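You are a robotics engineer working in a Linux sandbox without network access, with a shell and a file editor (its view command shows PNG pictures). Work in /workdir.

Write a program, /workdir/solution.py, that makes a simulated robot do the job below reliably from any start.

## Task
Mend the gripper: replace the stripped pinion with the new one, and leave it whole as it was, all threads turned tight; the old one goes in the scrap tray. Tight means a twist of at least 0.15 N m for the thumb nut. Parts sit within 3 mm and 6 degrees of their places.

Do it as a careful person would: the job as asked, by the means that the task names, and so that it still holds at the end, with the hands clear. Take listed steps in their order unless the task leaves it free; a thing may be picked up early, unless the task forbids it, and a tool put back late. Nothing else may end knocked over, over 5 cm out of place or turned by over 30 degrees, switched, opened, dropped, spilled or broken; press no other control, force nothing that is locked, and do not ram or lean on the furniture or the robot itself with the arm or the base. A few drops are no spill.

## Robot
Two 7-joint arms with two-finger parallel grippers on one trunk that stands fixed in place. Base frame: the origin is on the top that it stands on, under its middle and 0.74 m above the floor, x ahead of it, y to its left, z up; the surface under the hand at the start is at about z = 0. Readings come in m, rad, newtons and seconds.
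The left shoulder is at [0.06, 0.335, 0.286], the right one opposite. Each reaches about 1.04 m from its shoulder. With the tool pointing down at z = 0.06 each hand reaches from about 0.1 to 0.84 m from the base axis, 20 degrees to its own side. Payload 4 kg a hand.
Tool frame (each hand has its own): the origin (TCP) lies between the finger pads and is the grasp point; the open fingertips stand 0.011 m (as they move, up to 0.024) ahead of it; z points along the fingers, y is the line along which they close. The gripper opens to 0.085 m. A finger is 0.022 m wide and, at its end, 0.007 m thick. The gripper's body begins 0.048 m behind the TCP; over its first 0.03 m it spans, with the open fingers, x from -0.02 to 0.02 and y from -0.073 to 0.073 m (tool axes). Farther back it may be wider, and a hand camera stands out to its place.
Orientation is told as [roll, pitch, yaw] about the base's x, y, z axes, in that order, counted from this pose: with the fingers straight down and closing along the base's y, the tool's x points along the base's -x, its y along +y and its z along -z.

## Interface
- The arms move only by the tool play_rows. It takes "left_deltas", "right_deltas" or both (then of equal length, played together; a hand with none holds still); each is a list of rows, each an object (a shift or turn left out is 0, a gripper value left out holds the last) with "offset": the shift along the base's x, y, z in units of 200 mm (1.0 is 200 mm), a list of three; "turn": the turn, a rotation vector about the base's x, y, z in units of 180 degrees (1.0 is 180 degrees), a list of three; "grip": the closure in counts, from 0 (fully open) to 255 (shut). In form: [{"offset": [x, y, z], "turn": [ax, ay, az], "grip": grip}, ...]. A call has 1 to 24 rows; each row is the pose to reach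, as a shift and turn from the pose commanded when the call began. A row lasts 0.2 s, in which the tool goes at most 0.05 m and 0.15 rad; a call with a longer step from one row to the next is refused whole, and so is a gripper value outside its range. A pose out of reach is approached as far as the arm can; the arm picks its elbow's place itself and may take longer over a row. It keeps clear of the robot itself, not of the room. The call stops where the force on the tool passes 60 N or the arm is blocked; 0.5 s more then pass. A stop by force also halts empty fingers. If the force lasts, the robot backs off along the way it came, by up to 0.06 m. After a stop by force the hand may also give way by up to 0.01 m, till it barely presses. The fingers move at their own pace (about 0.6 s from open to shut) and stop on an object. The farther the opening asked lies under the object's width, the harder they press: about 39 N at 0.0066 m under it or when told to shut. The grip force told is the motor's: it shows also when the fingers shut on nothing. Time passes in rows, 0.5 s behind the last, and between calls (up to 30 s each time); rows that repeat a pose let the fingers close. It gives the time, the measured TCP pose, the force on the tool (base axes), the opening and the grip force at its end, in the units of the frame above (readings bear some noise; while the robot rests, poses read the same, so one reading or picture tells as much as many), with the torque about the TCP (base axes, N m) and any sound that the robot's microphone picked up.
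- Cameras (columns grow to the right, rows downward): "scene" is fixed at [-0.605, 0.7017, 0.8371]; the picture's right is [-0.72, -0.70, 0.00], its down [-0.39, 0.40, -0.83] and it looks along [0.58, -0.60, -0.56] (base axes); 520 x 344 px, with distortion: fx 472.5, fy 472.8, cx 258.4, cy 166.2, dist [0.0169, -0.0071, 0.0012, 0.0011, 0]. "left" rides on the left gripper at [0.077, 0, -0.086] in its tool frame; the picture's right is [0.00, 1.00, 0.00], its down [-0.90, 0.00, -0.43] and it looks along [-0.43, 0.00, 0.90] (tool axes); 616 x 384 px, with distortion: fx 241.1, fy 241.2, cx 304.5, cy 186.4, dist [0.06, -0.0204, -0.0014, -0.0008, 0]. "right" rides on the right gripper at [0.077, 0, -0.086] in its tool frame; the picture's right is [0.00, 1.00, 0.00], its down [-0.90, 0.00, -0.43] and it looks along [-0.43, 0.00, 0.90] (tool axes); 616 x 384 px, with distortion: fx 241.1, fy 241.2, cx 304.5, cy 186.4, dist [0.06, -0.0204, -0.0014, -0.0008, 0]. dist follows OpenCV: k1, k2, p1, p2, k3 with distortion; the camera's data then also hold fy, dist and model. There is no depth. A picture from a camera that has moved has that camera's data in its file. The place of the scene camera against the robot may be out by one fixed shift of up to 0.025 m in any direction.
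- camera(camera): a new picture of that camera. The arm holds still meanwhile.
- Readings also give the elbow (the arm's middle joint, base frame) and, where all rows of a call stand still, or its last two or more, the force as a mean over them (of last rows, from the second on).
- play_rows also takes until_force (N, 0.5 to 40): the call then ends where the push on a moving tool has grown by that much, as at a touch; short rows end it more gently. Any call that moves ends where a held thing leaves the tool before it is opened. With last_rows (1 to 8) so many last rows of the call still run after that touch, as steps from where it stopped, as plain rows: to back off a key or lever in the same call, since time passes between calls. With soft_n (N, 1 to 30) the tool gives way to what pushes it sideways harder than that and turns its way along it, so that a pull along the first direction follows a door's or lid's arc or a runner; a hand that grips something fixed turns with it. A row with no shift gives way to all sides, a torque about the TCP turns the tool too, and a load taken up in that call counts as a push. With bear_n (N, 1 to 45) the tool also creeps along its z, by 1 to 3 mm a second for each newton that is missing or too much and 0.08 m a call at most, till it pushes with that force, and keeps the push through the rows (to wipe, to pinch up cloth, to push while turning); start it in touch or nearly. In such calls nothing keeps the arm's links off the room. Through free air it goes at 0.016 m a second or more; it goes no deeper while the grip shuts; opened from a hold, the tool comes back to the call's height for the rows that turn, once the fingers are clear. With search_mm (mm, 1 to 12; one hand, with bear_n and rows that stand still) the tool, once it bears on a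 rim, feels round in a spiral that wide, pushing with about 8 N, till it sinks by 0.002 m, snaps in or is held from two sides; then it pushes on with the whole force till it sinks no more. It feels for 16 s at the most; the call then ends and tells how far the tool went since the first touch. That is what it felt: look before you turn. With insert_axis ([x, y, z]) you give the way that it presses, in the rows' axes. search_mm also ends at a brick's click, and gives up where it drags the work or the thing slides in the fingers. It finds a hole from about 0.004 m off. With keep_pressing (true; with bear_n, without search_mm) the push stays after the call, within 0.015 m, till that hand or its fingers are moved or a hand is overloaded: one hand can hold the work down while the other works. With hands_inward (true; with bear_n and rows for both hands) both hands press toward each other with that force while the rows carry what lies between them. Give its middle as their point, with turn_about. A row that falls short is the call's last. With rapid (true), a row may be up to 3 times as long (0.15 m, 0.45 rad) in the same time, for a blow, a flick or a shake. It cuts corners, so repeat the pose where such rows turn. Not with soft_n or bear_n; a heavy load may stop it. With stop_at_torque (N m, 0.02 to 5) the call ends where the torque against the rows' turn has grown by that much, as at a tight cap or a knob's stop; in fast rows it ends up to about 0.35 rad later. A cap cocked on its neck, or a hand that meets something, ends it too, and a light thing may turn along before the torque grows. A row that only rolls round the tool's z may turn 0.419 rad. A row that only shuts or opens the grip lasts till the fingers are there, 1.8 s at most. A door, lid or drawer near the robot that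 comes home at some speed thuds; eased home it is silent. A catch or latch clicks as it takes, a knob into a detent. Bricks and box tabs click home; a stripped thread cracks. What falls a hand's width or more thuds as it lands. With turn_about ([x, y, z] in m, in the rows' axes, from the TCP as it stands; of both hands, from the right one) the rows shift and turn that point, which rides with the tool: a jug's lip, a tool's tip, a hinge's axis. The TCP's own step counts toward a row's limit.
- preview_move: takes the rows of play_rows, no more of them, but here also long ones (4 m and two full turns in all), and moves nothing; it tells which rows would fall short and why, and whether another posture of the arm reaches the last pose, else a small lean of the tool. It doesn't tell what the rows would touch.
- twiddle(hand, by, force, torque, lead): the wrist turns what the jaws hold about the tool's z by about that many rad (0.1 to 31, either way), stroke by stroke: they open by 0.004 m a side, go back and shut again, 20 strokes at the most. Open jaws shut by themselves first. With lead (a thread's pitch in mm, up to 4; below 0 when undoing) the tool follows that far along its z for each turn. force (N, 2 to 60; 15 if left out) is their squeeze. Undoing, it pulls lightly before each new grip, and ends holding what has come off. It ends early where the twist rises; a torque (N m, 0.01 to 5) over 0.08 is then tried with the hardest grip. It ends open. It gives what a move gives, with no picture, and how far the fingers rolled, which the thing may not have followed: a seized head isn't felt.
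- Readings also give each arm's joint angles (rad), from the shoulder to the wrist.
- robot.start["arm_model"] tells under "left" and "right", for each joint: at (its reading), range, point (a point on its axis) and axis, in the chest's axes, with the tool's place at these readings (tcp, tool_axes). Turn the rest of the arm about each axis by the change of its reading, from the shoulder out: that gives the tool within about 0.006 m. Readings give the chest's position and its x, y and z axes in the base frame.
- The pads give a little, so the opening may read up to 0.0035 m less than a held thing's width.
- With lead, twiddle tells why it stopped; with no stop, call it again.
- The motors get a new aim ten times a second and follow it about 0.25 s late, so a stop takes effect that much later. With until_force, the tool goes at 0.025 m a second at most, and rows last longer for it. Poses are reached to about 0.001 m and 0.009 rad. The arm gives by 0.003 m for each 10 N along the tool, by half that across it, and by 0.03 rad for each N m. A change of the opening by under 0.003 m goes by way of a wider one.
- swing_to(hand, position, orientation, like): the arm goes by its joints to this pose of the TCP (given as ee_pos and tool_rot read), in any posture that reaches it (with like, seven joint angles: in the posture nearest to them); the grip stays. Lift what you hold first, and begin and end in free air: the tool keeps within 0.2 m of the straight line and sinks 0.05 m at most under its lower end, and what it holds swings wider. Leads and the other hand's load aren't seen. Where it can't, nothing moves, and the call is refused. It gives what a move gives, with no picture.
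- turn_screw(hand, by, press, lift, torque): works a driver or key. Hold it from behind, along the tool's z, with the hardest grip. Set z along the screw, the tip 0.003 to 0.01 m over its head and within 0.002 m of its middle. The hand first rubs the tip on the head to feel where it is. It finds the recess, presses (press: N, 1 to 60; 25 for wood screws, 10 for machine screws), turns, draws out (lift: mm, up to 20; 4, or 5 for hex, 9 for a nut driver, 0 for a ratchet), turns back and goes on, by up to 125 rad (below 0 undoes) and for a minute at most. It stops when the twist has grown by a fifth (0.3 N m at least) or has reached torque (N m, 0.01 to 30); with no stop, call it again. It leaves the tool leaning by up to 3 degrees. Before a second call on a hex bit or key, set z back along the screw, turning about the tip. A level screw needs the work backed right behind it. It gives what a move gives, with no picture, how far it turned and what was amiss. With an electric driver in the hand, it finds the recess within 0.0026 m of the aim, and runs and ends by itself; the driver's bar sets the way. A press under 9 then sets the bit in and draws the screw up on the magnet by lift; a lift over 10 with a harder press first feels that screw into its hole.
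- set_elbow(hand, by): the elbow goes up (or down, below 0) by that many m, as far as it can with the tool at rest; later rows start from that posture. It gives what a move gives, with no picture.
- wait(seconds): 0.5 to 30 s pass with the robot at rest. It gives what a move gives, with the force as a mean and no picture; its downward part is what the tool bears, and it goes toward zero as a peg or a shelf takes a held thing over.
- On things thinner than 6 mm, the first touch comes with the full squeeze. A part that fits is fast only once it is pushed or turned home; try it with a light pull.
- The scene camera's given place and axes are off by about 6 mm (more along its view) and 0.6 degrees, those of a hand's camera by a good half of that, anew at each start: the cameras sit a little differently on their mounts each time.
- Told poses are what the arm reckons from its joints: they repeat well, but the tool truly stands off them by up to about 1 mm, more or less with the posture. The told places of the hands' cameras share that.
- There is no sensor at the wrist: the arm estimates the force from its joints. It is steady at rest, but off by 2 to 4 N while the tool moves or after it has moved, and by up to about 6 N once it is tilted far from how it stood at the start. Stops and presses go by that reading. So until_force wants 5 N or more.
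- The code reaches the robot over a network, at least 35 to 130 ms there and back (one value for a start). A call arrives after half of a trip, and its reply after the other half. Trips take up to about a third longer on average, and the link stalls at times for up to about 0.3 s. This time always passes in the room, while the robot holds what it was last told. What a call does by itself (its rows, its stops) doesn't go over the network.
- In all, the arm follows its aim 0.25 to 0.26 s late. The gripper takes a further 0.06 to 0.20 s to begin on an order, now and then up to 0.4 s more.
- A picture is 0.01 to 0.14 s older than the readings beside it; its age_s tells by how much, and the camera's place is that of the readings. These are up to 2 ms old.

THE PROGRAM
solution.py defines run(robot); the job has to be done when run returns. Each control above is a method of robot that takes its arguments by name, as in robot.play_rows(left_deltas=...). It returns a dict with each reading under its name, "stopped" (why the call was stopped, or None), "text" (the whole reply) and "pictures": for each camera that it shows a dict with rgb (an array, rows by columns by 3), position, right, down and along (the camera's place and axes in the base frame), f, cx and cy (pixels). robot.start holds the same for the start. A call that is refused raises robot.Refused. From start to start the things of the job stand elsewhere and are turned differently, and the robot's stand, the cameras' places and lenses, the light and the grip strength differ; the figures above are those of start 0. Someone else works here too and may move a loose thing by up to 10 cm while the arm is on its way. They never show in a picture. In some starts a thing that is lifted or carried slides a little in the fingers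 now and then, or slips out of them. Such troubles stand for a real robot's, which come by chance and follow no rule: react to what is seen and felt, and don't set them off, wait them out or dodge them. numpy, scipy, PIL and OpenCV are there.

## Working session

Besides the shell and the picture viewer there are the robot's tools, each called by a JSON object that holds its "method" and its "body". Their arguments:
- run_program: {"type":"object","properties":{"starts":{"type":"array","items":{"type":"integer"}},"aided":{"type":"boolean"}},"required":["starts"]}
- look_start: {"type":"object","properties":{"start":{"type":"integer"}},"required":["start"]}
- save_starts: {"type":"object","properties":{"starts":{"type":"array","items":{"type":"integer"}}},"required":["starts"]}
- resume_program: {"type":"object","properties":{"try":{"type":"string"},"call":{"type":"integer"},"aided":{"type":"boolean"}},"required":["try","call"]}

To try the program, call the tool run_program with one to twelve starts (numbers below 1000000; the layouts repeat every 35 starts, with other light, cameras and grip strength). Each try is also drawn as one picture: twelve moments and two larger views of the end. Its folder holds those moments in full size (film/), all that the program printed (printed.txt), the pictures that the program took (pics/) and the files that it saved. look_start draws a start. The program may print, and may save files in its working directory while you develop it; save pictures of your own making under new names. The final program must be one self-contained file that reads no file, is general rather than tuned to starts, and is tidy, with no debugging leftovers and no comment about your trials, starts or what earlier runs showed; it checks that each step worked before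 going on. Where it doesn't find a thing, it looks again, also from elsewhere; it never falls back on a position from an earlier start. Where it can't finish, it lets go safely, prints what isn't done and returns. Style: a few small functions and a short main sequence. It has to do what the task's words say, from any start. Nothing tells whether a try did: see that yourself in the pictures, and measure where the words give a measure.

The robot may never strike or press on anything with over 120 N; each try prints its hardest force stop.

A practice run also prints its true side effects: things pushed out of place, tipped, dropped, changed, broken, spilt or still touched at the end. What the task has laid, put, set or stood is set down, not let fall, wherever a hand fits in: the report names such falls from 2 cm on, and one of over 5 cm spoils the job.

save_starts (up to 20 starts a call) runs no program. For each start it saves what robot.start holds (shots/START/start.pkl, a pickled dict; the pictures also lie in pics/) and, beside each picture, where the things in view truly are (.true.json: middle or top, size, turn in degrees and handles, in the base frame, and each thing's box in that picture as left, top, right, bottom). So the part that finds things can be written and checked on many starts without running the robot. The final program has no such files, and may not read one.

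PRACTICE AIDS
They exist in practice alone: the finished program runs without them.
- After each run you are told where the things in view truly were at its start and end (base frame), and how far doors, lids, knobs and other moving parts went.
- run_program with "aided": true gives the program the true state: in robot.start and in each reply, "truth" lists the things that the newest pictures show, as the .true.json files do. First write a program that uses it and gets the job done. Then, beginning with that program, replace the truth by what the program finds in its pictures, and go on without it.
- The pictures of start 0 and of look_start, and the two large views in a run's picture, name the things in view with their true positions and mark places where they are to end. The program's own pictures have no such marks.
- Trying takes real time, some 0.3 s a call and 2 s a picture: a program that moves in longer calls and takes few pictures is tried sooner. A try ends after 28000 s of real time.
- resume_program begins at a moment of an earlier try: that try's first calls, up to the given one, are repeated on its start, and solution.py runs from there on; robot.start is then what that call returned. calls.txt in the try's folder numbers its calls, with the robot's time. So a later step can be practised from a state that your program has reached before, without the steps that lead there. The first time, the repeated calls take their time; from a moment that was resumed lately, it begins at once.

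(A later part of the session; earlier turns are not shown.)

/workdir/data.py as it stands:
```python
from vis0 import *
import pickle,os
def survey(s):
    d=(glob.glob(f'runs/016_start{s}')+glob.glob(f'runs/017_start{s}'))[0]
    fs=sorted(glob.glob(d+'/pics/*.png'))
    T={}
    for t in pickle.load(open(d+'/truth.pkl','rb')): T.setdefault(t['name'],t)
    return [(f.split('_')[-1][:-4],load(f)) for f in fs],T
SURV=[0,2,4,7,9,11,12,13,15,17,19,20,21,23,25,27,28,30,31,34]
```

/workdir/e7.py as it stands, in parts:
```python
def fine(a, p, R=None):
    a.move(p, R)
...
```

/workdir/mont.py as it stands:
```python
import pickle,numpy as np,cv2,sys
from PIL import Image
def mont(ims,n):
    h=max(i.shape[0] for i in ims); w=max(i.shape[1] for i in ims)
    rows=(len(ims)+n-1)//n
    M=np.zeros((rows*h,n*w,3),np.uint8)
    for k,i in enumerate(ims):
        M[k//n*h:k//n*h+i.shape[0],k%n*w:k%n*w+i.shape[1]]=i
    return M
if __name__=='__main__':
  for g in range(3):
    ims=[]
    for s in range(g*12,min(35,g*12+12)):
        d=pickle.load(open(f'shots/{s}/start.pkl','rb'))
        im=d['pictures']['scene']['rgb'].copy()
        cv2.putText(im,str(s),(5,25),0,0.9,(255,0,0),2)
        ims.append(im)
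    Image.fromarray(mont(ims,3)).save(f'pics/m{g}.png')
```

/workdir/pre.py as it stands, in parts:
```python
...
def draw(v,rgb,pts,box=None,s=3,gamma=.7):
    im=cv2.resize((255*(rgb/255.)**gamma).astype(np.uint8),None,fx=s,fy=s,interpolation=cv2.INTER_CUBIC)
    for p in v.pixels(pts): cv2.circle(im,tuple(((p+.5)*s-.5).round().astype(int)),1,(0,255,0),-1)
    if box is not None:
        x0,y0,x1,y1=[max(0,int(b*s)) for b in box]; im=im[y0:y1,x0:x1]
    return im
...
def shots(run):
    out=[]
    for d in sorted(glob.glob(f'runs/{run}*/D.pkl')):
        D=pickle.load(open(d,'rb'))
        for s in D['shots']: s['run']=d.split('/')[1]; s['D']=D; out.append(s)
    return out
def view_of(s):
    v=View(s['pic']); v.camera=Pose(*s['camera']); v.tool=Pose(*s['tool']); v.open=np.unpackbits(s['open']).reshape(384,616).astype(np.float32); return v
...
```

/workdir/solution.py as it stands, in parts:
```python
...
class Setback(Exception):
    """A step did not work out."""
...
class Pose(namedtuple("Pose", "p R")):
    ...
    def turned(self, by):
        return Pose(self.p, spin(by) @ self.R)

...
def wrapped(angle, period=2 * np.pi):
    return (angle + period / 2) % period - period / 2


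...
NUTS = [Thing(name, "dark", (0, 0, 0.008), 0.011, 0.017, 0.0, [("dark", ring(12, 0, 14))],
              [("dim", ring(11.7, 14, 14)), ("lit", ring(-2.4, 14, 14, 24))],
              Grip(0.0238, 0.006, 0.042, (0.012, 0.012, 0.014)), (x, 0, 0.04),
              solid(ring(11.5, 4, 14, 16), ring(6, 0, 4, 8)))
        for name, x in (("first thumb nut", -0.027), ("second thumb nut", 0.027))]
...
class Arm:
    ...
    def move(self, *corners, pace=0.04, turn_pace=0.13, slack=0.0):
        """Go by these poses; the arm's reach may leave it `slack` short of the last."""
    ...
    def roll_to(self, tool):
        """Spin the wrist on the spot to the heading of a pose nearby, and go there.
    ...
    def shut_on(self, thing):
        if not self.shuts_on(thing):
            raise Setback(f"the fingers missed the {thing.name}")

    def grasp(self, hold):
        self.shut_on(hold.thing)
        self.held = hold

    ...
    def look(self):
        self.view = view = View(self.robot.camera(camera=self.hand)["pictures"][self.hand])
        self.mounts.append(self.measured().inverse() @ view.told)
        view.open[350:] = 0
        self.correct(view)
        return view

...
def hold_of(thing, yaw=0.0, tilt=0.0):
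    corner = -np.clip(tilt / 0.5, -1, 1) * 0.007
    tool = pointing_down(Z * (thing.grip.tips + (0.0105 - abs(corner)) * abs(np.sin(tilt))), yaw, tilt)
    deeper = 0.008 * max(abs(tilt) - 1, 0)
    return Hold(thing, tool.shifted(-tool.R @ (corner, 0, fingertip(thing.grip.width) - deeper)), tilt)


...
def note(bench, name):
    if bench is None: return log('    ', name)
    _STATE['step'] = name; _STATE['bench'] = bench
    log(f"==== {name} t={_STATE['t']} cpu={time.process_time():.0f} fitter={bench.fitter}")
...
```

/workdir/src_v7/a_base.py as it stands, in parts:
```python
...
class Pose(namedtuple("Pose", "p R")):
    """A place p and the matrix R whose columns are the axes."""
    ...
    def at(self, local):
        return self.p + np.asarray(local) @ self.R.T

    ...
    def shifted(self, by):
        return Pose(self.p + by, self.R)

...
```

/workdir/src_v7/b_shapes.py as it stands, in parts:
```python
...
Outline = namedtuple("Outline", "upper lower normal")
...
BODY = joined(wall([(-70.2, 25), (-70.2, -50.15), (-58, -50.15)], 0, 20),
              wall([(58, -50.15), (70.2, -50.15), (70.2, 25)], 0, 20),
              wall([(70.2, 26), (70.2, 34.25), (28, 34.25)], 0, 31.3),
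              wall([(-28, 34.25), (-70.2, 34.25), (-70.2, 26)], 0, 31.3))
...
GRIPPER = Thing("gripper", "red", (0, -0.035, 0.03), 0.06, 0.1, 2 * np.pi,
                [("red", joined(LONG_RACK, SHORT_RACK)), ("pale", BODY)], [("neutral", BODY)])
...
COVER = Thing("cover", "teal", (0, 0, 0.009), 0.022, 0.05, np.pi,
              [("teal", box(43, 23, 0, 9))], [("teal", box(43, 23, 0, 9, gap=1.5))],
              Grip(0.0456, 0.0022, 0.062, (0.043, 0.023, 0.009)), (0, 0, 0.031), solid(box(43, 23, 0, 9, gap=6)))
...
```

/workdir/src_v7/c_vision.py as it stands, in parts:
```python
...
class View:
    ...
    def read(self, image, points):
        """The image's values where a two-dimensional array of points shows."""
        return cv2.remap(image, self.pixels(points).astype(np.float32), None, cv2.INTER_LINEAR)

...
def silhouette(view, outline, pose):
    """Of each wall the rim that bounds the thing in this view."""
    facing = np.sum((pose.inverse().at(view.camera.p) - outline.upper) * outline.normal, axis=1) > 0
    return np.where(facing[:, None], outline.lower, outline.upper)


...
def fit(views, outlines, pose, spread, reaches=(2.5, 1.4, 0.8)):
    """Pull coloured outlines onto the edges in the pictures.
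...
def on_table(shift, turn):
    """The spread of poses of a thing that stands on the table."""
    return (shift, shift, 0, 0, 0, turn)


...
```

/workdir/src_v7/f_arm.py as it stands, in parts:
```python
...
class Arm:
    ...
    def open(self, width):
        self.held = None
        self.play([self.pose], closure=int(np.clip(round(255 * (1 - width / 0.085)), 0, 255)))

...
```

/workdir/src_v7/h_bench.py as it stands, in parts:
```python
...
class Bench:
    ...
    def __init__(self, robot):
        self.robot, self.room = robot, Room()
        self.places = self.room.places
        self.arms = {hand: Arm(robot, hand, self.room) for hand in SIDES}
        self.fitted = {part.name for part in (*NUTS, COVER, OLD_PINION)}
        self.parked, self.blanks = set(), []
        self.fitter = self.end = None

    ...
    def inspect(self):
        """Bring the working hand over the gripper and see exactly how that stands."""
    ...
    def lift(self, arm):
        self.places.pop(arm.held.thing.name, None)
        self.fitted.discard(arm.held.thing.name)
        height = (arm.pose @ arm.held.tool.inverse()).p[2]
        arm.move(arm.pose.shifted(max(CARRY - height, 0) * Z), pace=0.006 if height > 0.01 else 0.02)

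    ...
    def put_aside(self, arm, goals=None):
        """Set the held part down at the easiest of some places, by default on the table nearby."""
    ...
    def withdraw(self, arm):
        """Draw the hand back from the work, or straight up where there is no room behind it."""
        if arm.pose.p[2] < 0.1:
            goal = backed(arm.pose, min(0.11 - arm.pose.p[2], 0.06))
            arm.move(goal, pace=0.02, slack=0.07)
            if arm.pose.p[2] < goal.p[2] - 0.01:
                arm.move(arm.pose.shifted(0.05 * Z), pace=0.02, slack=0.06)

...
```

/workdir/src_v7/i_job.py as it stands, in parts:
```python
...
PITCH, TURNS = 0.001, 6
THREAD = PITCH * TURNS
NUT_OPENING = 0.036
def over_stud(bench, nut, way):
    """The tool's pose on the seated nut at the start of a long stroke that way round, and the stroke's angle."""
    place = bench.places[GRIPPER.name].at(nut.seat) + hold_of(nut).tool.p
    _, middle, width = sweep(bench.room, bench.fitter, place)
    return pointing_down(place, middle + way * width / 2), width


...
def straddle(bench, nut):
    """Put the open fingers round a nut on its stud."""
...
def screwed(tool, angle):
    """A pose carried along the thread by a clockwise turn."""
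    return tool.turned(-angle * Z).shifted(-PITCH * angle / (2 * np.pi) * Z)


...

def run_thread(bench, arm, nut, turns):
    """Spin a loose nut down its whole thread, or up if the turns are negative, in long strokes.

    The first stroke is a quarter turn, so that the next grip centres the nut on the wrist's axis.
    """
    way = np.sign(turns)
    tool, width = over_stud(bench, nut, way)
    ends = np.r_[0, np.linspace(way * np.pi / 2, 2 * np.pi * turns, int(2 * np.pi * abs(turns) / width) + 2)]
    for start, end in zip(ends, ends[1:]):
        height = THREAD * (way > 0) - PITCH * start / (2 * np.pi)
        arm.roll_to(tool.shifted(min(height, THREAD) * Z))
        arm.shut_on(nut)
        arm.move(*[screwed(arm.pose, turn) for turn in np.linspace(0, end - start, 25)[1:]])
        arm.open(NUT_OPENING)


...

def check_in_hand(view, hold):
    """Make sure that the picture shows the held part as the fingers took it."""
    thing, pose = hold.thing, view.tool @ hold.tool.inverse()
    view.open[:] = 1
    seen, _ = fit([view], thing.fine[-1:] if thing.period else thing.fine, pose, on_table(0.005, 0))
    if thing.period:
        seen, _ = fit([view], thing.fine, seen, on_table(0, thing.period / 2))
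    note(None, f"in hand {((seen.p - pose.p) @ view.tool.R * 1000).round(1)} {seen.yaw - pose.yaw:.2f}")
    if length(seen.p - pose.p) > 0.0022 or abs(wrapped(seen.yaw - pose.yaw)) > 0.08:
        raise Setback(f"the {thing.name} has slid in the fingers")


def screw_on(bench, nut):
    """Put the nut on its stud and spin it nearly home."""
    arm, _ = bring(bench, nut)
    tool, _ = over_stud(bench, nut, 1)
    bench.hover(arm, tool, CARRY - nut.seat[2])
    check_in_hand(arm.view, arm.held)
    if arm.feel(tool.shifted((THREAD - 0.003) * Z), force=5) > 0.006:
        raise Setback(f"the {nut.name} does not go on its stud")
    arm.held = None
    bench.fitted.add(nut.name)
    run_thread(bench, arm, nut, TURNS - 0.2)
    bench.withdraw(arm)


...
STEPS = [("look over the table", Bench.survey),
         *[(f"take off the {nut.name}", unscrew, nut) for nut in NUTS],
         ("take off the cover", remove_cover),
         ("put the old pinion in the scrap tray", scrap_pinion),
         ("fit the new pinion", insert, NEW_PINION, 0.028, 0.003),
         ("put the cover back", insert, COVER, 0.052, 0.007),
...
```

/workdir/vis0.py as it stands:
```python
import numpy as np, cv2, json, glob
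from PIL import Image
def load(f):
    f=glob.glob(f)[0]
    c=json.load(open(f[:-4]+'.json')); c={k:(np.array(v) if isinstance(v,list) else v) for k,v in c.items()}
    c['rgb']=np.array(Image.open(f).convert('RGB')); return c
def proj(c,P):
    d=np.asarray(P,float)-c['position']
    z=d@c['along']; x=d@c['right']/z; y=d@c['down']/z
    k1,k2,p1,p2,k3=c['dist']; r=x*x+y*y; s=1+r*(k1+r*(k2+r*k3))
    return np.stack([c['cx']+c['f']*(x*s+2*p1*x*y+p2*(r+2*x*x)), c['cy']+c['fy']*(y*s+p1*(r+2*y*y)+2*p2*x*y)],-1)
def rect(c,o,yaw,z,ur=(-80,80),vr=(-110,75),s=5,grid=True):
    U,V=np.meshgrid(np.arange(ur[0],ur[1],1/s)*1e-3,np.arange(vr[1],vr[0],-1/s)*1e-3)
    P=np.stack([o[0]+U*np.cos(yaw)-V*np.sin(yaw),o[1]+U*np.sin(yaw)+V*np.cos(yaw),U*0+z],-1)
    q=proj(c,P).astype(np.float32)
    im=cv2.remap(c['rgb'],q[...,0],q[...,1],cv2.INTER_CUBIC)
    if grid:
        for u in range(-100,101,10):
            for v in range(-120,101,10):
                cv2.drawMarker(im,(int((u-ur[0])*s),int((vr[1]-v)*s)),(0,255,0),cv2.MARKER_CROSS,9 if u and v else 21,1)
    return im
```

```bash
cd /workdir && cat pre.py | head -50; cat > t.py <<'EOF'
from pre import *
import glob
res = []
for run in ('049', '047', '040', '034'):
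    for f in sorted(glob.glob(f'runs/{run}_start*/D.pkl')):
        D = pickle.load(open(f, 'rb'))
        for s in D['shots']:
            if s['step'].startswith('take off the') and 'nut' in s['step'] and s['held']:
                v = view_of(s); was = Pose(*s['places']['gripper'])
                pose, share = fit([v], GRIPPER.fine, was, on_table(0.005, 0.1))
                n = (v.read(v.open, pose.at(silhouette(v, BODY, pose))[None])[0] > .99).sum()
                res.append((round(float(share), 2), int(n), f[5:-6], s['n']))
print(sorted(res)[:14], len(res), len(BODY.upper))
EOF
python3 t.py
```

```text
import glob
exec(''.join(open(f).read() for f in sorted(glob.glob('/workdir/src/[a-y]_*.py'))))
import pickle,time,json
from PIL import Image
from mont import mont
from vis0 import load
np.set_printoptions(precision=2,suppress=True,linewidth=220)
def rot(rpy): return Rotation.from_euler('xyz', rpy).as_matrix() @ TOOL_DOWN
def draw(v,rgb,pts,box=None,s=3,gamma=.7):
    im=cv2.resize((255*(rgb/255.)**gamma).astype(np.uint8),None,fx=s,fy=s,interpolation=cv2.INTER_CUBIC)
    for p in v.pixels(pts): cv2.circle(im,tuple(((p+.5)*s-.5).round().astype(int)),1,(0,255,0),-1)
    if box is not None:
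        x0,y0,x1,y1=[max(0,int(b*s)) for b in box]; im=im[y0:y1,x0:x1]
    return im
from scipy.ndimage import map_coordinates
def offsets(v,img,P,N,rng=3.0):
    """sub-pixel edge positions: returns (pixel found, pixel normal, strength); tangent taken from N's perpendicular is supplied by caller"""
    q=v.pixels(P); n=N
    t=np.arange(-rng,rng+.01,.1)
    S=q[:,None]+t[None,:,None]*n[:,None]
    g=cv2.GaussianBlur(img,(0,0),.7)
    val=map_coordinates(g,[S[...,1],S[...,0]],order=3,mode='nearest')
    d=-np.gradient(val,.1,axis=1); k=d.argmax(1)
    return q+t[k][:,None]*n,d.max(1)*((k>0)&(k<len(t)-1))
from data import survey,SURV
NOM=Pose(np.array([.0768,0,-.0862]),np.column_stack([Y,unit(np.array([-.9025,0,-.4307])),unit(np.array([-.4307,0,.9025]))]))
def calibrated(s):
    L,T=survey(s); V=[]
    for h in ('left','right'):
        vs=[View(p) for n,p in L if n==h]
        m=View([p for n,p in L if n==h][0]); m.rgb=np.mean([v.rgb for v in vs],0); m.camera=NOM
        P,q=fit([m], [('dark',pads(.0852))],upright((0,0,0)),(.009,.009,.012,0,0,0),(3,1.5))
        P,q=fit([m], [('dark',pads(.0852))],P,(.001,.001,.001,0,0,.015),(1.4,.8))
        for v in vs:
            v.camera=v.told@NOM.inverse()@P.inverse()@NOM
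            v.open[(np.arange(384)[:,None]>225)&(np.abs(np.arange(616)-305)>45)]=0; v.open[355:]=0
        V+=vs
    return V+[View(p,.01) for n,p in L if n=='scene'],T
def tpose(t): return upright([*(t.get('centre') or t.get('top'))[:2],0],np.radians(t['yaw']))
def saved_room(s):
    room=Room(); room.free,L,room.wall,P=pickle.load(open(f'pics/room{s}.pkl','rb')); room.leaflet=Pose(*L); room.places={k:Pose(*v) for k,v in P.items()}
    return room
def shots(run):
    out=[]
    for d in sorted(glob.glob(f'runs/{run}*/D.pkl')):
        D=pickle.load(open(d,'rb'))
        for s in D['shots']: s['run']=d.split('/')[1]; s['D']=D; out.append(s)
    return out
def view_of(s):
    v=View(s['pic']); v.camera=Pose(*s['camera']); v.tool=Pose(*s['tool']); v.open=np.unpackbits(s['open']).reshape(384,616).astype(np.float32); return v
[(0.65, 51, '049_start715', 112), (0.83, 72, '034_start32', 110), (0.83, 72, '047_start352', 112), (0.85, 71, '047_start353', 110), (0.85, 72, '034_start25', 112), (0.86, 71, '040_start47', 113), (0.86, 71, '040_start58', 112), (0.86, 72, '034_start2', 111), (0.93, 75, '047_start359', 248), (0.98, 60, '034_start28', 113), (0.98, 60, '040_start63', 112), (1.0, 58, '040_start54', 113), (1.0, 60, '034_start15', 112), (1.0, 60, '034_start27', 112)] 57 110
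```

```bash
cd /workdir && cat > t.py <<'EOF'
from pre import *
ims = []
for f, n in (('049_start715', 112), ('034_start32', 110)):
    D = pickle.load(open(f'runs/{f}/D.pkl', 'rb'))
    s = next(s for s in D['shots'] if s['n'] == n); v = view_of(s); was = Pose(*s['places']['gripper'])
    pose, share = fit([v], GRIPPER.fine, was, on_table(0.005, 0.1)); print(was.p * 1000, pose.p * 1000, np.degrees(was.yaw), np.degrees(pose.yaw), [t['centre'] for t in s['truth'] if 'cover' in t['name']])
    pts = pose.at(silhouette(v, BODY, pose)); pts = pts[v.read(v.open, pts[None])[0] > .99]
    ims.append(draw(v, s['pic']['rgb'], pts, (130, 60, 490, 360), s=1.6))
Image.fromarray(np.hstack(ims)).save('pics/a.png')
EOF
python3 t.py
```

```text
[165.51 -91.41   0.  ] [166.43 -91.95   0.  ] -122.70013159068807 -122.07535160302254 [[0.166, -0.091, 0.036]]
[338.28 338.09   0.  ] [340.78 337.98   0.  ] -118.83561926037882 -114.43985781736338 [[0.341, 0.338, 0.036]]
```

View /workdir/pics/a.png

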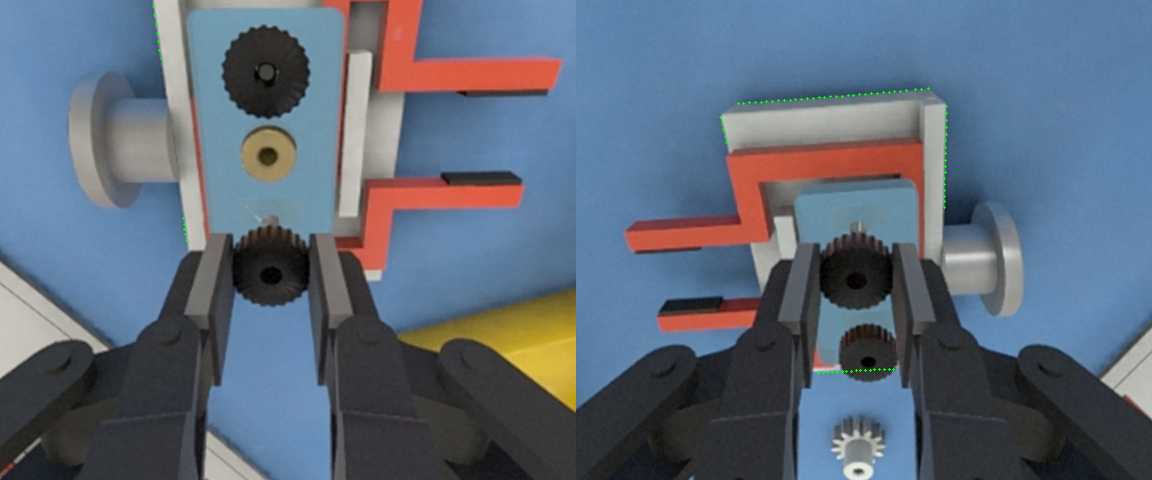

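```bash
cd /workdir && grep -E 'SETBACK|spot gripper|bear_n' runs/025_start30/log.txt | sed -E 's/play_ //; s/, /,/g; s/0\././g' | cut -c1-130 | head -8; cat > t.py <<'EOF'
from pre import *
res = []
lid = Outline(COVER.fine[0][1].upper + COVER.seat, COVER.fine[0][1].upper + COVER.seat, COVER.fine[0][1].normal)
for run in ('049', '047', '040', '034', '031'):
    for s in shots(run):
        if s['step'].startswith('take off the') and 'nut' in s['step'] and s['held'] and (run != '049' or s['n'] == 112):
            v = view_of(s); was = Pose(*s['places']['gripper'])
            res.append([fit([v], o, was.shifted(h * Z), on_table(0.006, 0.2))[1] for o in (GRIPPER.rough, GRIPPER.fine) for h in (0, 0.012, -0.012)]
                       + [1000 * fit([v], GRIPPER.rough, was.shifted(h * Z), (0.008, 0.008, 0.012, 0, 0, 0.25))[0].p[2] for h in (0.006, -0.006)])
res = np.array(res); print(len(res)); print(res[0]); print(res.min(0)); print(res.max(0)); print(np.sort(res[:, 0] - res[:, 1])[:5], np.sort(res[:, 0] - res[:, 2])[:5])
EOF
python3 t.py
```

```text
     spot gripper [.0477 .1635 .    ] -> [.0522 .1571 .    ] 106.3
  #30 t64.7 r {'bear_n': 12} p[.06,.1314,.0693] r[-.002,.002,-.74] w.024 F[-.3,-4.8,12.2] Mz-.11 q7 .386 
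     spot gripper [.0522 .1571 .    ] -> [.0517 .1564 .    ] 106.8
  #91 t34.4 r {'bear_n': 12} p[.0434,.1822,.0699] r[.005,-.005,.056] w.023 F[1.4,-1.5,12.8] Mz-.12 q7 1.244 
==== SETBACK the second thumb nut does not come off t=1008.6 cpu=18 fitter=right
     spot gripper [.0517 .1564 .    ] -> [.0391 .2077 .    ] -8.7
==== SETBACK swing_to was refused: it found no way there; nothing moved t=1023.2 cpu=19 fitter=right
==== SETBACK swing_to was refused: it found no way there; nothing moved t=1023.2 cpu=19 fitter=right
81
[0.8  0.48 0.34 0.65 0.69 0.39 0.56 0.55]
[ 0.78  0.29  0.34  0.65  0.66  0.39 -1.64 -1.67]
[0.94 0.79 0.78 1.   0.92 0.93 0.56 0.55]
[0.12 0.15 0.28 0.29 0.3 ] [0.09 0.14 0.16 0.17 0.17]
```

```bash
cd /workdir && python3 - <<'EOF'
p='src/i_job.py'; s=open(p).read()
a=s.index('def run_thread'); b=s.index('def check_in_hand')
s=s[:a]+'''def stroke(arm, nut, tool, angle):
    """A light stroke from a pose."""
    arm.roll_to(tool)
    arm.shut_on(nut)
    arm.move(*[screwed(arm.pose, turn) for turn in np.linspace(0, angle, 25)[1:]])
    arm.open(NUT_OPENING)


def run_thread(bench, arm, nut, goal):
    """Spin a loose nut in long strokes until it stands `goal` turns over its seat.

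    The first stroke is a quarter turn, so that the next grip centres the nut on the wrist's axis.
    """
    whole = 2 * np.pi * (bench.raised[nut.name] - goal)
    tool, width = over_stud(bench, nut, np.sign(whole))
    ends = np.linspace(np.sign(whole) * np.pi / 2, whole, int(abs(whole) / width) + 2)
    for angle in np.diff(ends, prepend=0):
        stroke(arm, nut, tool.shifted(PITCH * min(bench.raised[nut.name], TURNS) * Z), angle)
        bench.raised[nut.name] -= angle / (2 * np.pi)


def loosen(bench, nut):
    """Break the nut loose, and see by a light stroke that it turns without the gripper."""
    arm, tool = straddle(bench, nut)
    was = bench.places[GRIPPER.name]
    wrench(arm, nut, tool, -1.1)
    stroke(arm, nut, tool, -0.5)
    bench.withdraw(arm)
    bench.inspect()
    turn = wrapped(bench.places[GRIPPER.name].yaw - was.yaw)
    if turn > 0.35:
        arm, tool = straddle(bench, nut)
        stroke(arm, nut, tool.turned(turn / 2 * Z), turn)
        raise Setback(f"the {nut.name} is still tight")
    bench.raised[nut.name] = 0.25


def stays_down(view, gripper):
    """Whether the picture shows the gripper on the table, not hanging from the lifted nut."""
    pose, share = fit([view], GRIPPER.rough, gripper.shifted(0.006 * Z), (0.008, 0.008, 0.012, 0, 0, 0.25))
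    note(None, f"stays {pose.p[2] * 1000:.1f} {share:.2f}")
    return share > 0.55 and pose.p[2] < 0.0035


def unscrew(bench, nut):
    if nut.name not in bench.fitted:
        return
    if not bench.raised[nut.name]:
        loosen(bench, nut)
    arm, across = straddle(bench, nut)
    run_thread(bench, arm, nut, max(TURNS + 0.65, bench.raised[nut.name] + 1))
    arm.roll_to(across.shifted(THREAD * Z))
    arm.grasp(hold_of(nut))
    arm.move(across.shifted((THREAD + 0.012) * Z), pace=0.004)
    if not stays_down(arm.look(), bench.places[GRIPPER.name]):
        arm.move(across.shifted(THREAD * Z), pace=0.004)
        arm.open(NUT_OPENING)
        raise Setback(f"the {nut.name} does not come off")
    bench.lift(arm)
    bench.put_aside(arm)


'''+s[b:]
s=s.replace('''    run_thread(bench, arm, nut, TURNS - 0.2)
''','''    bench.raised[nut.name] = TURNS
    run_thread(bench, arm, nut, 0.2)
''')
open(p,'w').write(s)
p='src/h_bench.py'; s=open(p).read()
s=s.replace('''        self.parked, self.blanks = set(), []
''','''        self.raised = {nut.name: 0.0 for nut in NUTS}      # how many turns each nut stands over its seat
        self.parked, self.blanks = set(), []
''')
open(p,'w').write(s)
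EOF
cat > x9.py <<'EOF'

_w2 = wrench; _skip = [1]
def wrench(arm, nut, tool, angle, **k):
    if angle < 0 and _skip and _skip.pop(): return
    return _w2(arm, nut, tool, angle, **k)
_l2 = loosen
def loosen(bench, nut):
    _l2(bench, nut); bench.raised[nut.name] += 2
del STEPS[3:]
EOF
cat src/[a-z]_*.py x9.py > solution.py; python3 -m py_compile solution.py
```

```text
(no output)
```

{"method": "run_program", "body": {"starts": [715,50], "aided": true}}

```text
start 715: the program ran to its end; ended at 631 s after 356 calls; force stops 0; side effects: none; picture: runs/050_start715/film.png
truly, at the start (base frame, m): gripper body middle [0.172, -0.093, 0.025], turned -123.0 degrees; short rack finger middle [0.11, -0.077, 0.025], turned -123.0 degrees; long rack finger middle [0.147, -0.054, 0.025], turned -123.0 degrees; new pinion middle [0.068, -0.223, 0.012], turned 31.0 degrees; window cover middle [0.166, -0.09, 0.036], turned -123.0 degrees; thumb nut middle [0.181, -0.067, 0.047], turned -123.0 degrees; thumb nut middle [0.152, -0.112, 0.047], turned -123.0 degrees; stripped pinion middle [0.166, -0.09, 0.032], turned -123.0 degrees; scrap tray top [0.136, 0.105, 0.004], turned 168.0 degrees; hex key set middle [0.504, -0.54, 0.014], turned 115.0 degrees; leaflet middle [0.401, 0.088, 0.133], turned -88.0 degrees
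truly, at the end (base frame, m): gripper body middle [0.171, -0.104, 0.025], turned -124.0 degrees; short rack finger middle [0.11, -0.086, 0.025], turned -124.0 degrees; long rack finger middle [0.148, -0.065, 0.025], turned -124.0 degrees; new pinion middle [0.068, -0.223, 0.012], turned 31.0 degrees; window cover middle [0.166, -0.1, 0.036], turned -124.0 degrees; thumb nut middle [0.236, 0.013, 0.007], turned 15.0 degrees; thumb nut middle [0.204, -0.212, 0.007], turned 166.0 degrees; stripped pinion middle [0.166, -0.1, 0.032], turned -123.0 degrees; scrap tray top [0.136, 0.105, 0.004], turned 168.0 degrees; scrap tray middle [0.136, 0.105, 0.015], turned 168.0 degrees; leaflet middle [0.401, 0.088, 0.133], turned -88.0 degrees
Setback: the first thumb nut does not come off
Setback: the first thumb nut does not come off
Setback: the second thumb nut does not come off
Setback: the second thumb nut does not come off
The gripper is mended.
t 631.3 cpu 22

start 50: the program ran to its end; ended at 312 s after 171 calls; force stops 0; side effects: gr nut0 is still touched; picture: runs/050_start50/film.png
truly, at the start (base frame, m): gripper body middle [0.172, -0.093, 0.025], turned -123.0 degrees; short rack finger middle [0.11, -0.077, 0.025], turned -123.0 degrees; long rack finger middle [0.147, -0.054, 0.025], turned -123.0 degrees; window cover middle [0.166, -0.09, 0.036], turned -123.0 degrees; thumb nut middle [0.181, -0.067, 0.047], turned -123.0 degrees; thumb nut middle [0.152, -0.112, 0.047], turned -123.0 degrees; stripped pinion middle [0.166, -0.09, 0.032], turned -123.0 degrees; scrap tray top [0.136, 0.105, 0.004], turned 168.0 degrees; leaflet middle [0.401, 0.088, 0.133], turned -88.0 degrees; hex key set middle [0.504, -0.54, 0.014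], turned 115.0 degrees
truly, at the end (base frame, m): gripper body middle [0.05, -0.169, 0.03], turned 175.0 degrees; short rack finger middle [0.039, -0.107, 0.032], turned 175.0 degrees; long rack finger middle [0.07, -0.129, 0.03], turned 175.0 degrees; new pinion middle [-0.028, -0.127, 0.013], turned -171.0 degrees; window cover middle [0.051, -0.163, 0.041], turned 175.0 degrees; thumb nut middle [0.079, -0.165, 0.056], turned 14.0 degrees; thumb nut middle [0.025, -0.161, 0.054], turned 175.0 degrees; stripped pinion middle [0.051, -0.163, 0.038], turned 162.0 degrees; scrap tray top [0.136, 0.105, 0.004], turned 168.0 degrees; scrap tray middle [0.136, 0.105, 0.015], turned 168.0 degrees; leaflet middle [0.401, 0.088, 0.133], turned -88.0 degrees
Setback: the first thumb nut does not come off
Setback: something is in the way of the first thumb nut
Setback: something is in the way of the first thumb nut
Setback: something is in the way of the first thumb nut
Setback: something is in the way of the first thumb nut
Setback: something is in the way of the first thumb nut
Setback: something is in the way of the first thumb nut
Not done: take off the first thumb nut; take off the second thumb nut
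t 311.7 cpu 23
```

```bash
cd /workdir && for s in 715 50; do grep -E -B1 'stays|SETBACK' runs/050_start$s/log.txt | grep -E 'stays|SETBACK|pic' | sed -E 's/short ra.*(thumb nu.*thumb nu[^s]*).*/\1/; s/, /,/g; s/0\././g; s/ t=.*//' | cut -c1-130; echo; done
```

```text
  #103 pic left gripper [.174,-.091,.033] y-123 T7 thumb nu[.182,-.068,.063] y45 T7 thumb nu[.153,-.112,.052] y-123 T7 
     stays 9.5 .52
==== SETBACK the first thumb nut does not come off
  #140 pic left gripper [.175,-.092,.034] y-124 T7 thumb nu[.182,-.069,.064] y46 T7 thumb nu[.153,-.113,.052] y-124 T7 
     stays 6.4 .63
==== SETBACK the first thumb nut does not come off
  #177 pic left gripper [.173,-.096,.025] y-124 thumb nu[.183,-.07,.066] y45 thumb nu[.152,-.114,.047] y-124 
     stays .2 .81
  #275 pic left gripper [.17,-.101,.033] y-125 T7 thumb nu[.236,.013,.007] y15 thumb nu[.151,-.117,.063] y105 T7 
     stays 15.6 .65
==== SETBACK the second thumb nut does not come off
  #312 pic left gripper [.169,-.105,.034] y-125 T7 thumb nu[.236,.013,.007] y15 thumb nu[.151,-.12,.065] y106 T7 
     stays 16.1 .66
==== SETBACK the second thumb nut does not come off
  #349 pic left gripper [.171,-.104,.025] y-124 thumb nu[.236,.013,.007] y15 thumb nu[.151,-.122,.065] y106 
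     stays -1.2 .82

  #104 pic left gripper [.175,-.089,.034] y-121 T7 thumb nu[.182,-.065,.063] y45 T7 thumb nu[.155,-.111,.052] y-121 T7 
     stays 6.6 .61
==== SETBACK the first thumb nut does not come off
  #141 pic left gripper [.176,-.088,.033] y-121 T7 thumb nu[.182,-.064,.064] y46 T7 thumb nu[.155,-.109,.052] y-121 T7 
     stays .9 .55
==== SETBACK something is in the way of the first thumb nut
==== SETBACK something is in the way of the first thumb nut
==== SETBACK something is in the way of the first thumb nut
==== SETBACK something is in the way of the first thumb nut
==== SETBACK something is in the way of the first thumb nut
==== SETBACK something is in the way of the first thumb nut
```

```bash
cd /workdir && ls && wc -l src/*.py && cat src/i_job.py
```

```text
__pycache__
b.py
ba.py
build.sh
chk.py
d.py
data.py
e1.py
e10.py
e11.py
e12.py
e13.py
e2.py
e3.py
e4.py
e5.py
e6.py
e7.py
e8.py
e9.py
final_v6.py
final_v7.py
kin.py
lg.sh
lib0.py
mk.sh
mont.py
pics
pre.py
r.py
rs.sh
runs
shots
sol_backup.py
solution.py
src
src_v1
src_v2
src_v3
src_v4
src_v5
src_v6
src_v7
start0
sv.py
t.py
tab.py
v.py
vis0.py
w.py
x1.py
x2.py
x3.py
x4.py
x5.py
x6.py
x7.py
x8.py
x9.py
   96 src/a_base.py
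  102 src/b_shapes.py
  274 src/c_vision.py
  124 src/d_room.py
  149 src/e_kin.py
  251 src/f_arm.py
  223 src/g_plan.py
  283 src/h_bench.py
  299 src/i_job.py
   89 src/z_debug.py
 1890 total
# ------------------------------------------------------------------ the thumb nuts

PITCH, TURNS = 0.001, 6
THREAD = PITCH * TURNS
NUT_OPENING = 0.036


def over_stud(bench, nut, way):
    """The tool's pose on the seated nut at the start of a long stroke that way round, and the stroke's angle."""
    place = bench.places[GRIPPER.name].at(nut.seat) + hold_of(nut).tool.p
    _, middle, width = sweep(bench.room, bench.fitter, place)
    return pointing_down(place, middle + way * width / 2), width


def across_cover(room, hand, nut):
    """The tool's pose on the seated nut for short strokes; across the cover the fingers pass the pinion's hub."""
    def cost(yaw):
        tools = [seat @ hold_of(nut, yaw + turn).tool for turn in (-0.6, 0, 0.6)]
        wound = max(abs(twist(hand, tool)) for tool in tools)
        return strain(room, hand, *tools) + 4 * max(wound - 2.5, 0) + 0.1 * wound + 1.5 * np.sin(yaw) ** 2

    seat = seat_of(room, nut).pose
    return seat @ hold_of(nut, min(np.arange(24) * np.pi / 12, key=cost)).tool


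def confirm(bench, view, thing, pose):
    """Make sure that the picture shows the part where it belongs."""
    if top_shows(view, thing, pose) < 0.4:
        bench.fitted.discard(thing.name)
        bench.room.astray[thing.name] = pose.grounded()
        raise Setback(f"the {thing.name} is not where it should be")


def straddle(bench, nut):
    """Put the open fingers round a nut on its stud."""
    arm = bench.inspect()
    confirm(bench, arm.view, nut, seat_of(bench.room, nut).pose.shifted(0.002 * Z))
    tool = across_cover(bench.room, arm.hand, nut)
    arm.open(NUT_OPENING)
    bench.hover(arm, tool, 0.03)
    if arm.feel(tool) > 0.003:
        raise Setback(f"something is in the way of the {nut.name}")
    return arm, tool


def screwed(tool, angle):
    """A pose carried along the thread by a clockwise turn."""
    return tool.turned(-angle * Z).shifted(-PITCH * angle / (2 * np.pi) * Z)


def wrench(arm, nut, tool, angle, **limit):
    """A slow, hard stroke about a pose. Gives its stop, if any.

    The hand bears down so that the gripper stays put, as hard as the strength of its grip can spare.
    """
    arm.roll_to(tool.turned(angle / 2 * Z))
    arm.shut_on(nut)
    push = np.clip(0.8 * (arm.reading("grip_force") - 24), 1, 14)
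    stop = arm.play([screwed(arm.pose, turn) for turn in np.r_[0, 0, np.linspace(0, angle, 21)]], bear_n=push, **limit)
    arm.open(NUT_OPENING)
    arm.move(arm.pose.shifted(0.01 * Z))
    return stop


def stroke(arm, nut, tool, angle):
    """A light stroke from a pose."""
    arm.roll_to(tool)
    arm.shut_on(nut)
    arm.move(*[screwed(arm.pose, turn) for turn in np.linspace(0, angle, 25)[1:]])
    arm.open(NUT_OPENING)


def run_thread(bench, arm, nut, goal):
    """Spin a loose nut in long strokes until it stands `goal` turns over its seat.

    The first stroke is a quarter turn, so that the next grip centres the nut on the wrist's axis.
    """
    whole = 2 * np.pi * (bench.raised[nut.name] - goal)
    tool, width = over_stud(bench, nut, np.sign(whole))
    ends = np.linspace(np.sign(whole) * np.pi / 2, whole, int(abs(whole) / width) + 2)
    for angle in np.diff(ends, prepend=0):
        stroke(arm, nut, tool.shifted(PITCH * min(bench.raised[nut.name], TURNS) * Z), angle)
        bench.raised[nut.name] -= angle / (2 * np.pi)


def loosen(bench, nut):
    """Break the nut loose, and see by a light stroke that it turns without the gripper."""
    arm, tool = straddle(bench, nut)
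    was = bench.places[GRIPPER.name]
    wrench(arm, nut, tool, -1.1)
    stroke(arm, nut, tool, -0.5)
    bench.withdraw(arm)
    bench.inspect()
    turn = wrapped(bench.places[GRIPPER.name].yaw - was.yaw)
    if turn > 0.35:
        arm, tool = straddle(bench, nut)
        stroke(arm, nut, tool.turned(turn / 2 * Z), turn)
        raise Setback(f"the {nut.name} is still tight")
    bench.raised[nut.name] = 0.25


def stays_down(view, gripper):
    """Whether the picture shows the gripper on the table, not hanging from the lifted nut."""
    pose, share = fit([view], GRIPPER.rough, gripper.shifted(0.006 * Z), (0.008, 0.008, 0.012, 0, 0, 0.25))
    note(None, f"stays {pose.p[2] * 1000:.1f} {share:.2f}")
    return share > 0.55 and pose.p[2] < 0.0035


def unscrew(bench, nut):
    if nut.name not in bench.fitted:
        return
    if not bench.raised[nut.name]:
        loosen(bench, nut)
    arm, across = straddle(bench, nut)
    run_thread(bench, arm, nut, max(TURNS + 0.65, bench.raised[nut.name] + 1))
    arm.roll_to(across.shifted(THREAD * Z))
    arm.grasp(hold_of(nut))
    arm.move(across.shifted((THREAD + 0.012) * Z), pace=0.004)
    if not stays_down(arm.look(), bench.places[GRIPPER.name]):
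        arm.move(across.shifted(THREAD * Z), pace=0.004)
        arm.open(NUT_OPENING)
        raise Setback(f"the {nut.name} does not come off")
    bench.lift(arm)
    bench.put_aside(arm)


def check_in_hand(view, hold):
    """Make sure that the picture shows the held part as the fingers took it."""
    thing, pose = hold.thing, view.tool @ hold.tool.inverse()
    view.open[:] = 1
    seen, _ = fit([view], thing.fine[-1:] if thing.period else thing.fine, pose, on_table(0.005, 0))
    if thing.period:
        seen, _ = fit([view], thing.fine, seen, on_table(0, thing.period / 2))
    note(None, f"in hand {((seen.p - pose.p) @ view.tool.R * 1000).round(1)} {seen.yaw - pose.yaw:.2f}")
    if length(seen.p - pose.p) > 0.0022 or abs(wrapped(seen.yaw - pose.yaw)) > 0.08:
        raise Setback(f"the {thing.name} has slid in the fingers")


def screw_on(bench, nut):
    """Put the nut on its stud and spin it nearly home."""
    arm, _ = bring(bench, nut)
    tool, _ = over_stud(bench, nut, 1)
    bench.hover(arm, tool, CARRY - nut.seat[2])
    check_in_hand(arm.view, arm.held)
    if arm.feel(tool.shifted((THREAD - 0.003) * Z), force=5) > 0.006:
        raise Setback(f"the {nut.name} does not go on its stud")
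    arm.held = None
    bench.fitted.add(nut.name)
    bench.raised[nut.name] = TURNS
    run_thread(bench, arm, nut, 0.2)
    bench.withdraw(arm)


def tighten(bench, nut):
    """Turn the nut hard until its resistance has stopped three strokes, since the torque reads noisily."""
    if nut.name not in bench.fitted:
        screw_on(bench, nut)
    arm, tool = straddle(bench, nut)
    stops = 0
    for _ in range(16):
        stops += bool(wrench(arm, nut, tool, 1.1, stop_at_torque=0.3))
        if stops == 3:
            return bench.withdraw(arm)
    raise Setback(f"the {nut.name} does not get tight")


# ------------------------------------------------------------------ the cover and the pinions

def lift_out(bench, thing, opening):
    arm = bench.inspect()
    hold = hold_of(thing, bench.end)
    tool = seat_of(bench.room, thing).pose @ hold.tool
    arm.open(opening)
    bench.hover(arm, tool, 0.04)
    bench.pick(arm, hold, tool)
    return arm


def remove_cover(bench):
    if COVER.name in bench.fitted:
        bench.put_aside(lift_out(bench, COVER, 0.052))


def tray_site(room):
    return Site(upright(room.places[TRAY.name].p + TRAY_FLOOR * Z), ANY_TURN)


def take_old_pinion(bench):
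    """Get the old pinion into a hand that reaches the tray, by way of the table if need be."""
    room, tray = bench.room, tray_site(bench.room)
    if OLD_PINION.name in bench.fitted:
        arm = lift_out(bench, OLD_PINION, 0.028)
        direct = ease(room, tray, [(arm.hand, arm.held)])[0][0] + detour(room, arm.hand, arm.pose.p, tray.pose.p)
        if direct < EASY:
            return arm
        onward = {plans(room, OLD_PINION, site, [tray])[0].cost: site
                  for site in resting_places(room, OLD_PINION, arm.hand, 8)}
        if direct < min(onward):
            return arm
        bench.put_aside(arm, [site for cost, site in onward.items() if cost < min(onward) + 0.3])
    return bench.fetch(OLD_PINION, [tray])[0]


def scrap_pinion(bench):
    arm = take_old_pinion(bench)
    for _ in range(4):
        pose = ease(bench.room, tray_site(bench.room), [(arm.hand, arm.held)])[0][1]
        bench.use(arm.hand).travel((pose @ arm.held.tool).shifted(CARRY * Z))
        if bench.sight(arm, TRAY) < 0.02:
            pose = upright(tray_site(bench.room).pose.p, pose.yaw)
            bench.set_down(arm, pose)
            return confirm(bench, arm.look(), OLD_PINION, pose)
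    raise Setback("the tray could not be made out")


def bring(bench, thing):
    """Take a part in the working hand, by way of a place in its reach if need be."""
    bench.inspect()
    room, limits = bench.room, dict(tilts=[0.0], hands=[bench.fitter])
    for _ in range(2):
        source = site_of(thing, bench.places[thing.name])
        direct = plans(room, thing, source, [seat_of(room, thing)], **limits)[0].cost
        if direct > 1.4 * EASY:
            stages = resting_places(room, thing, bench.fitter)
            if min(plans(room, thing, source, stages), key=cost_of).cost < direct - 0.3:
                bench.set_down(*bench.fetch(thing, stages))
    return bench.fetch(thing, [seat_of(room, thing)], **limits)


def wriggles(arm, thing):
    """Ever stronger ways to coax a part into its seat, each after it was felt not to have gone in."""
    yield
    yield arm.play([arm.pose] * 4, bear_n=8)
    for angle in (0.1, 0.2) if thing is NEW_PINION else ():
        yield arm.play([arm.pose.turned(angle * k * Z) for k in (0.5, 1, 0.5, 0, -0.5, -1, -0.5, 0)], bear_n=6)
    yield arm.play([arm.pose] * 3, bear_n=8, search_mm=3)


def insert(bench, thing, opening, slack):
    """Fit a part, which counts as in once it is less than `slack` short of its seat."""
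    if thing.name in bench.fitted:
        return
    arm, seat = bring(bench, thing)
    tool = seat @ arm.held.tool
    bench.hover(arm, tool, CARRY - thing.seat[2])
    if thing is NEW_PINION:
        check_in_hand(arm.view, arm.held)
    arm.move(tool.shifted(0.022 * Z))
    for _ in wriggles(arm, thing):
        short = arm.feel(arm.pose.shifted((tool.p[2] - 0.008 - arm.pose.p[2]) * Z)) - 0.008
        note(None, f"short {short * 1000:.1f}")
        if short < slack:
            arm.move(arm.pose.shifted(0.0008 * Z))
            bench.fitted.add(thing.name)
            return bench.let_go(arm, opening)
    raise Setback(f"the {thing.name} does not go in")


def finish(bench):
    arm = bench.inspect()
    arm.move(arm.perch(arm.pose))


# ------------------------------------------------------------------ the job

STEPS = [("look over the table", Bench.survey),
         *[(f"take off the {nut.name}", unscrew, nut) for nut in NUTS],
         ("take off the cover", remove_cover),
         ("put the old pinion in the scrap tray", scrap_pinion),
         ("fit the new pinion", insert, NEW_PINION, 0.028, 0.003),
         ("put the cover back", insert, COVER, 0.052, 0.007),
         *[(f"screw the {nut.name} tight", tighten, nut) for nut in NUTS],
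         ("look at the work", finish)]


def attempt(bench, step, *arguments, tries=5):
    """Do a step, and after a setback tidy up and begin it again. Tells whether it was done."""
    for count in range(tries):
        try:
            if count:
                bench.tidy()
            step(bench, *arguments)
            return True
        except Setback as setback:
            print("Setback:", setback)
            note(bench, f"SETBACK {setback}")
    return False


def run(robot):
    bench = Bench(robot)
    for index, (name, step, *arguments) in enumerate(STEPS):
        note(bench, name)
        if not attempt(bench, step, *arguments):
            bench.room.astray.clear()
            attempt(bench, Bench.tidy, tries=2)
            print("Not done:", "; ".join(name for name, *_ in STEPS[index:]))
            return
    print("The gripper is mended.")
```

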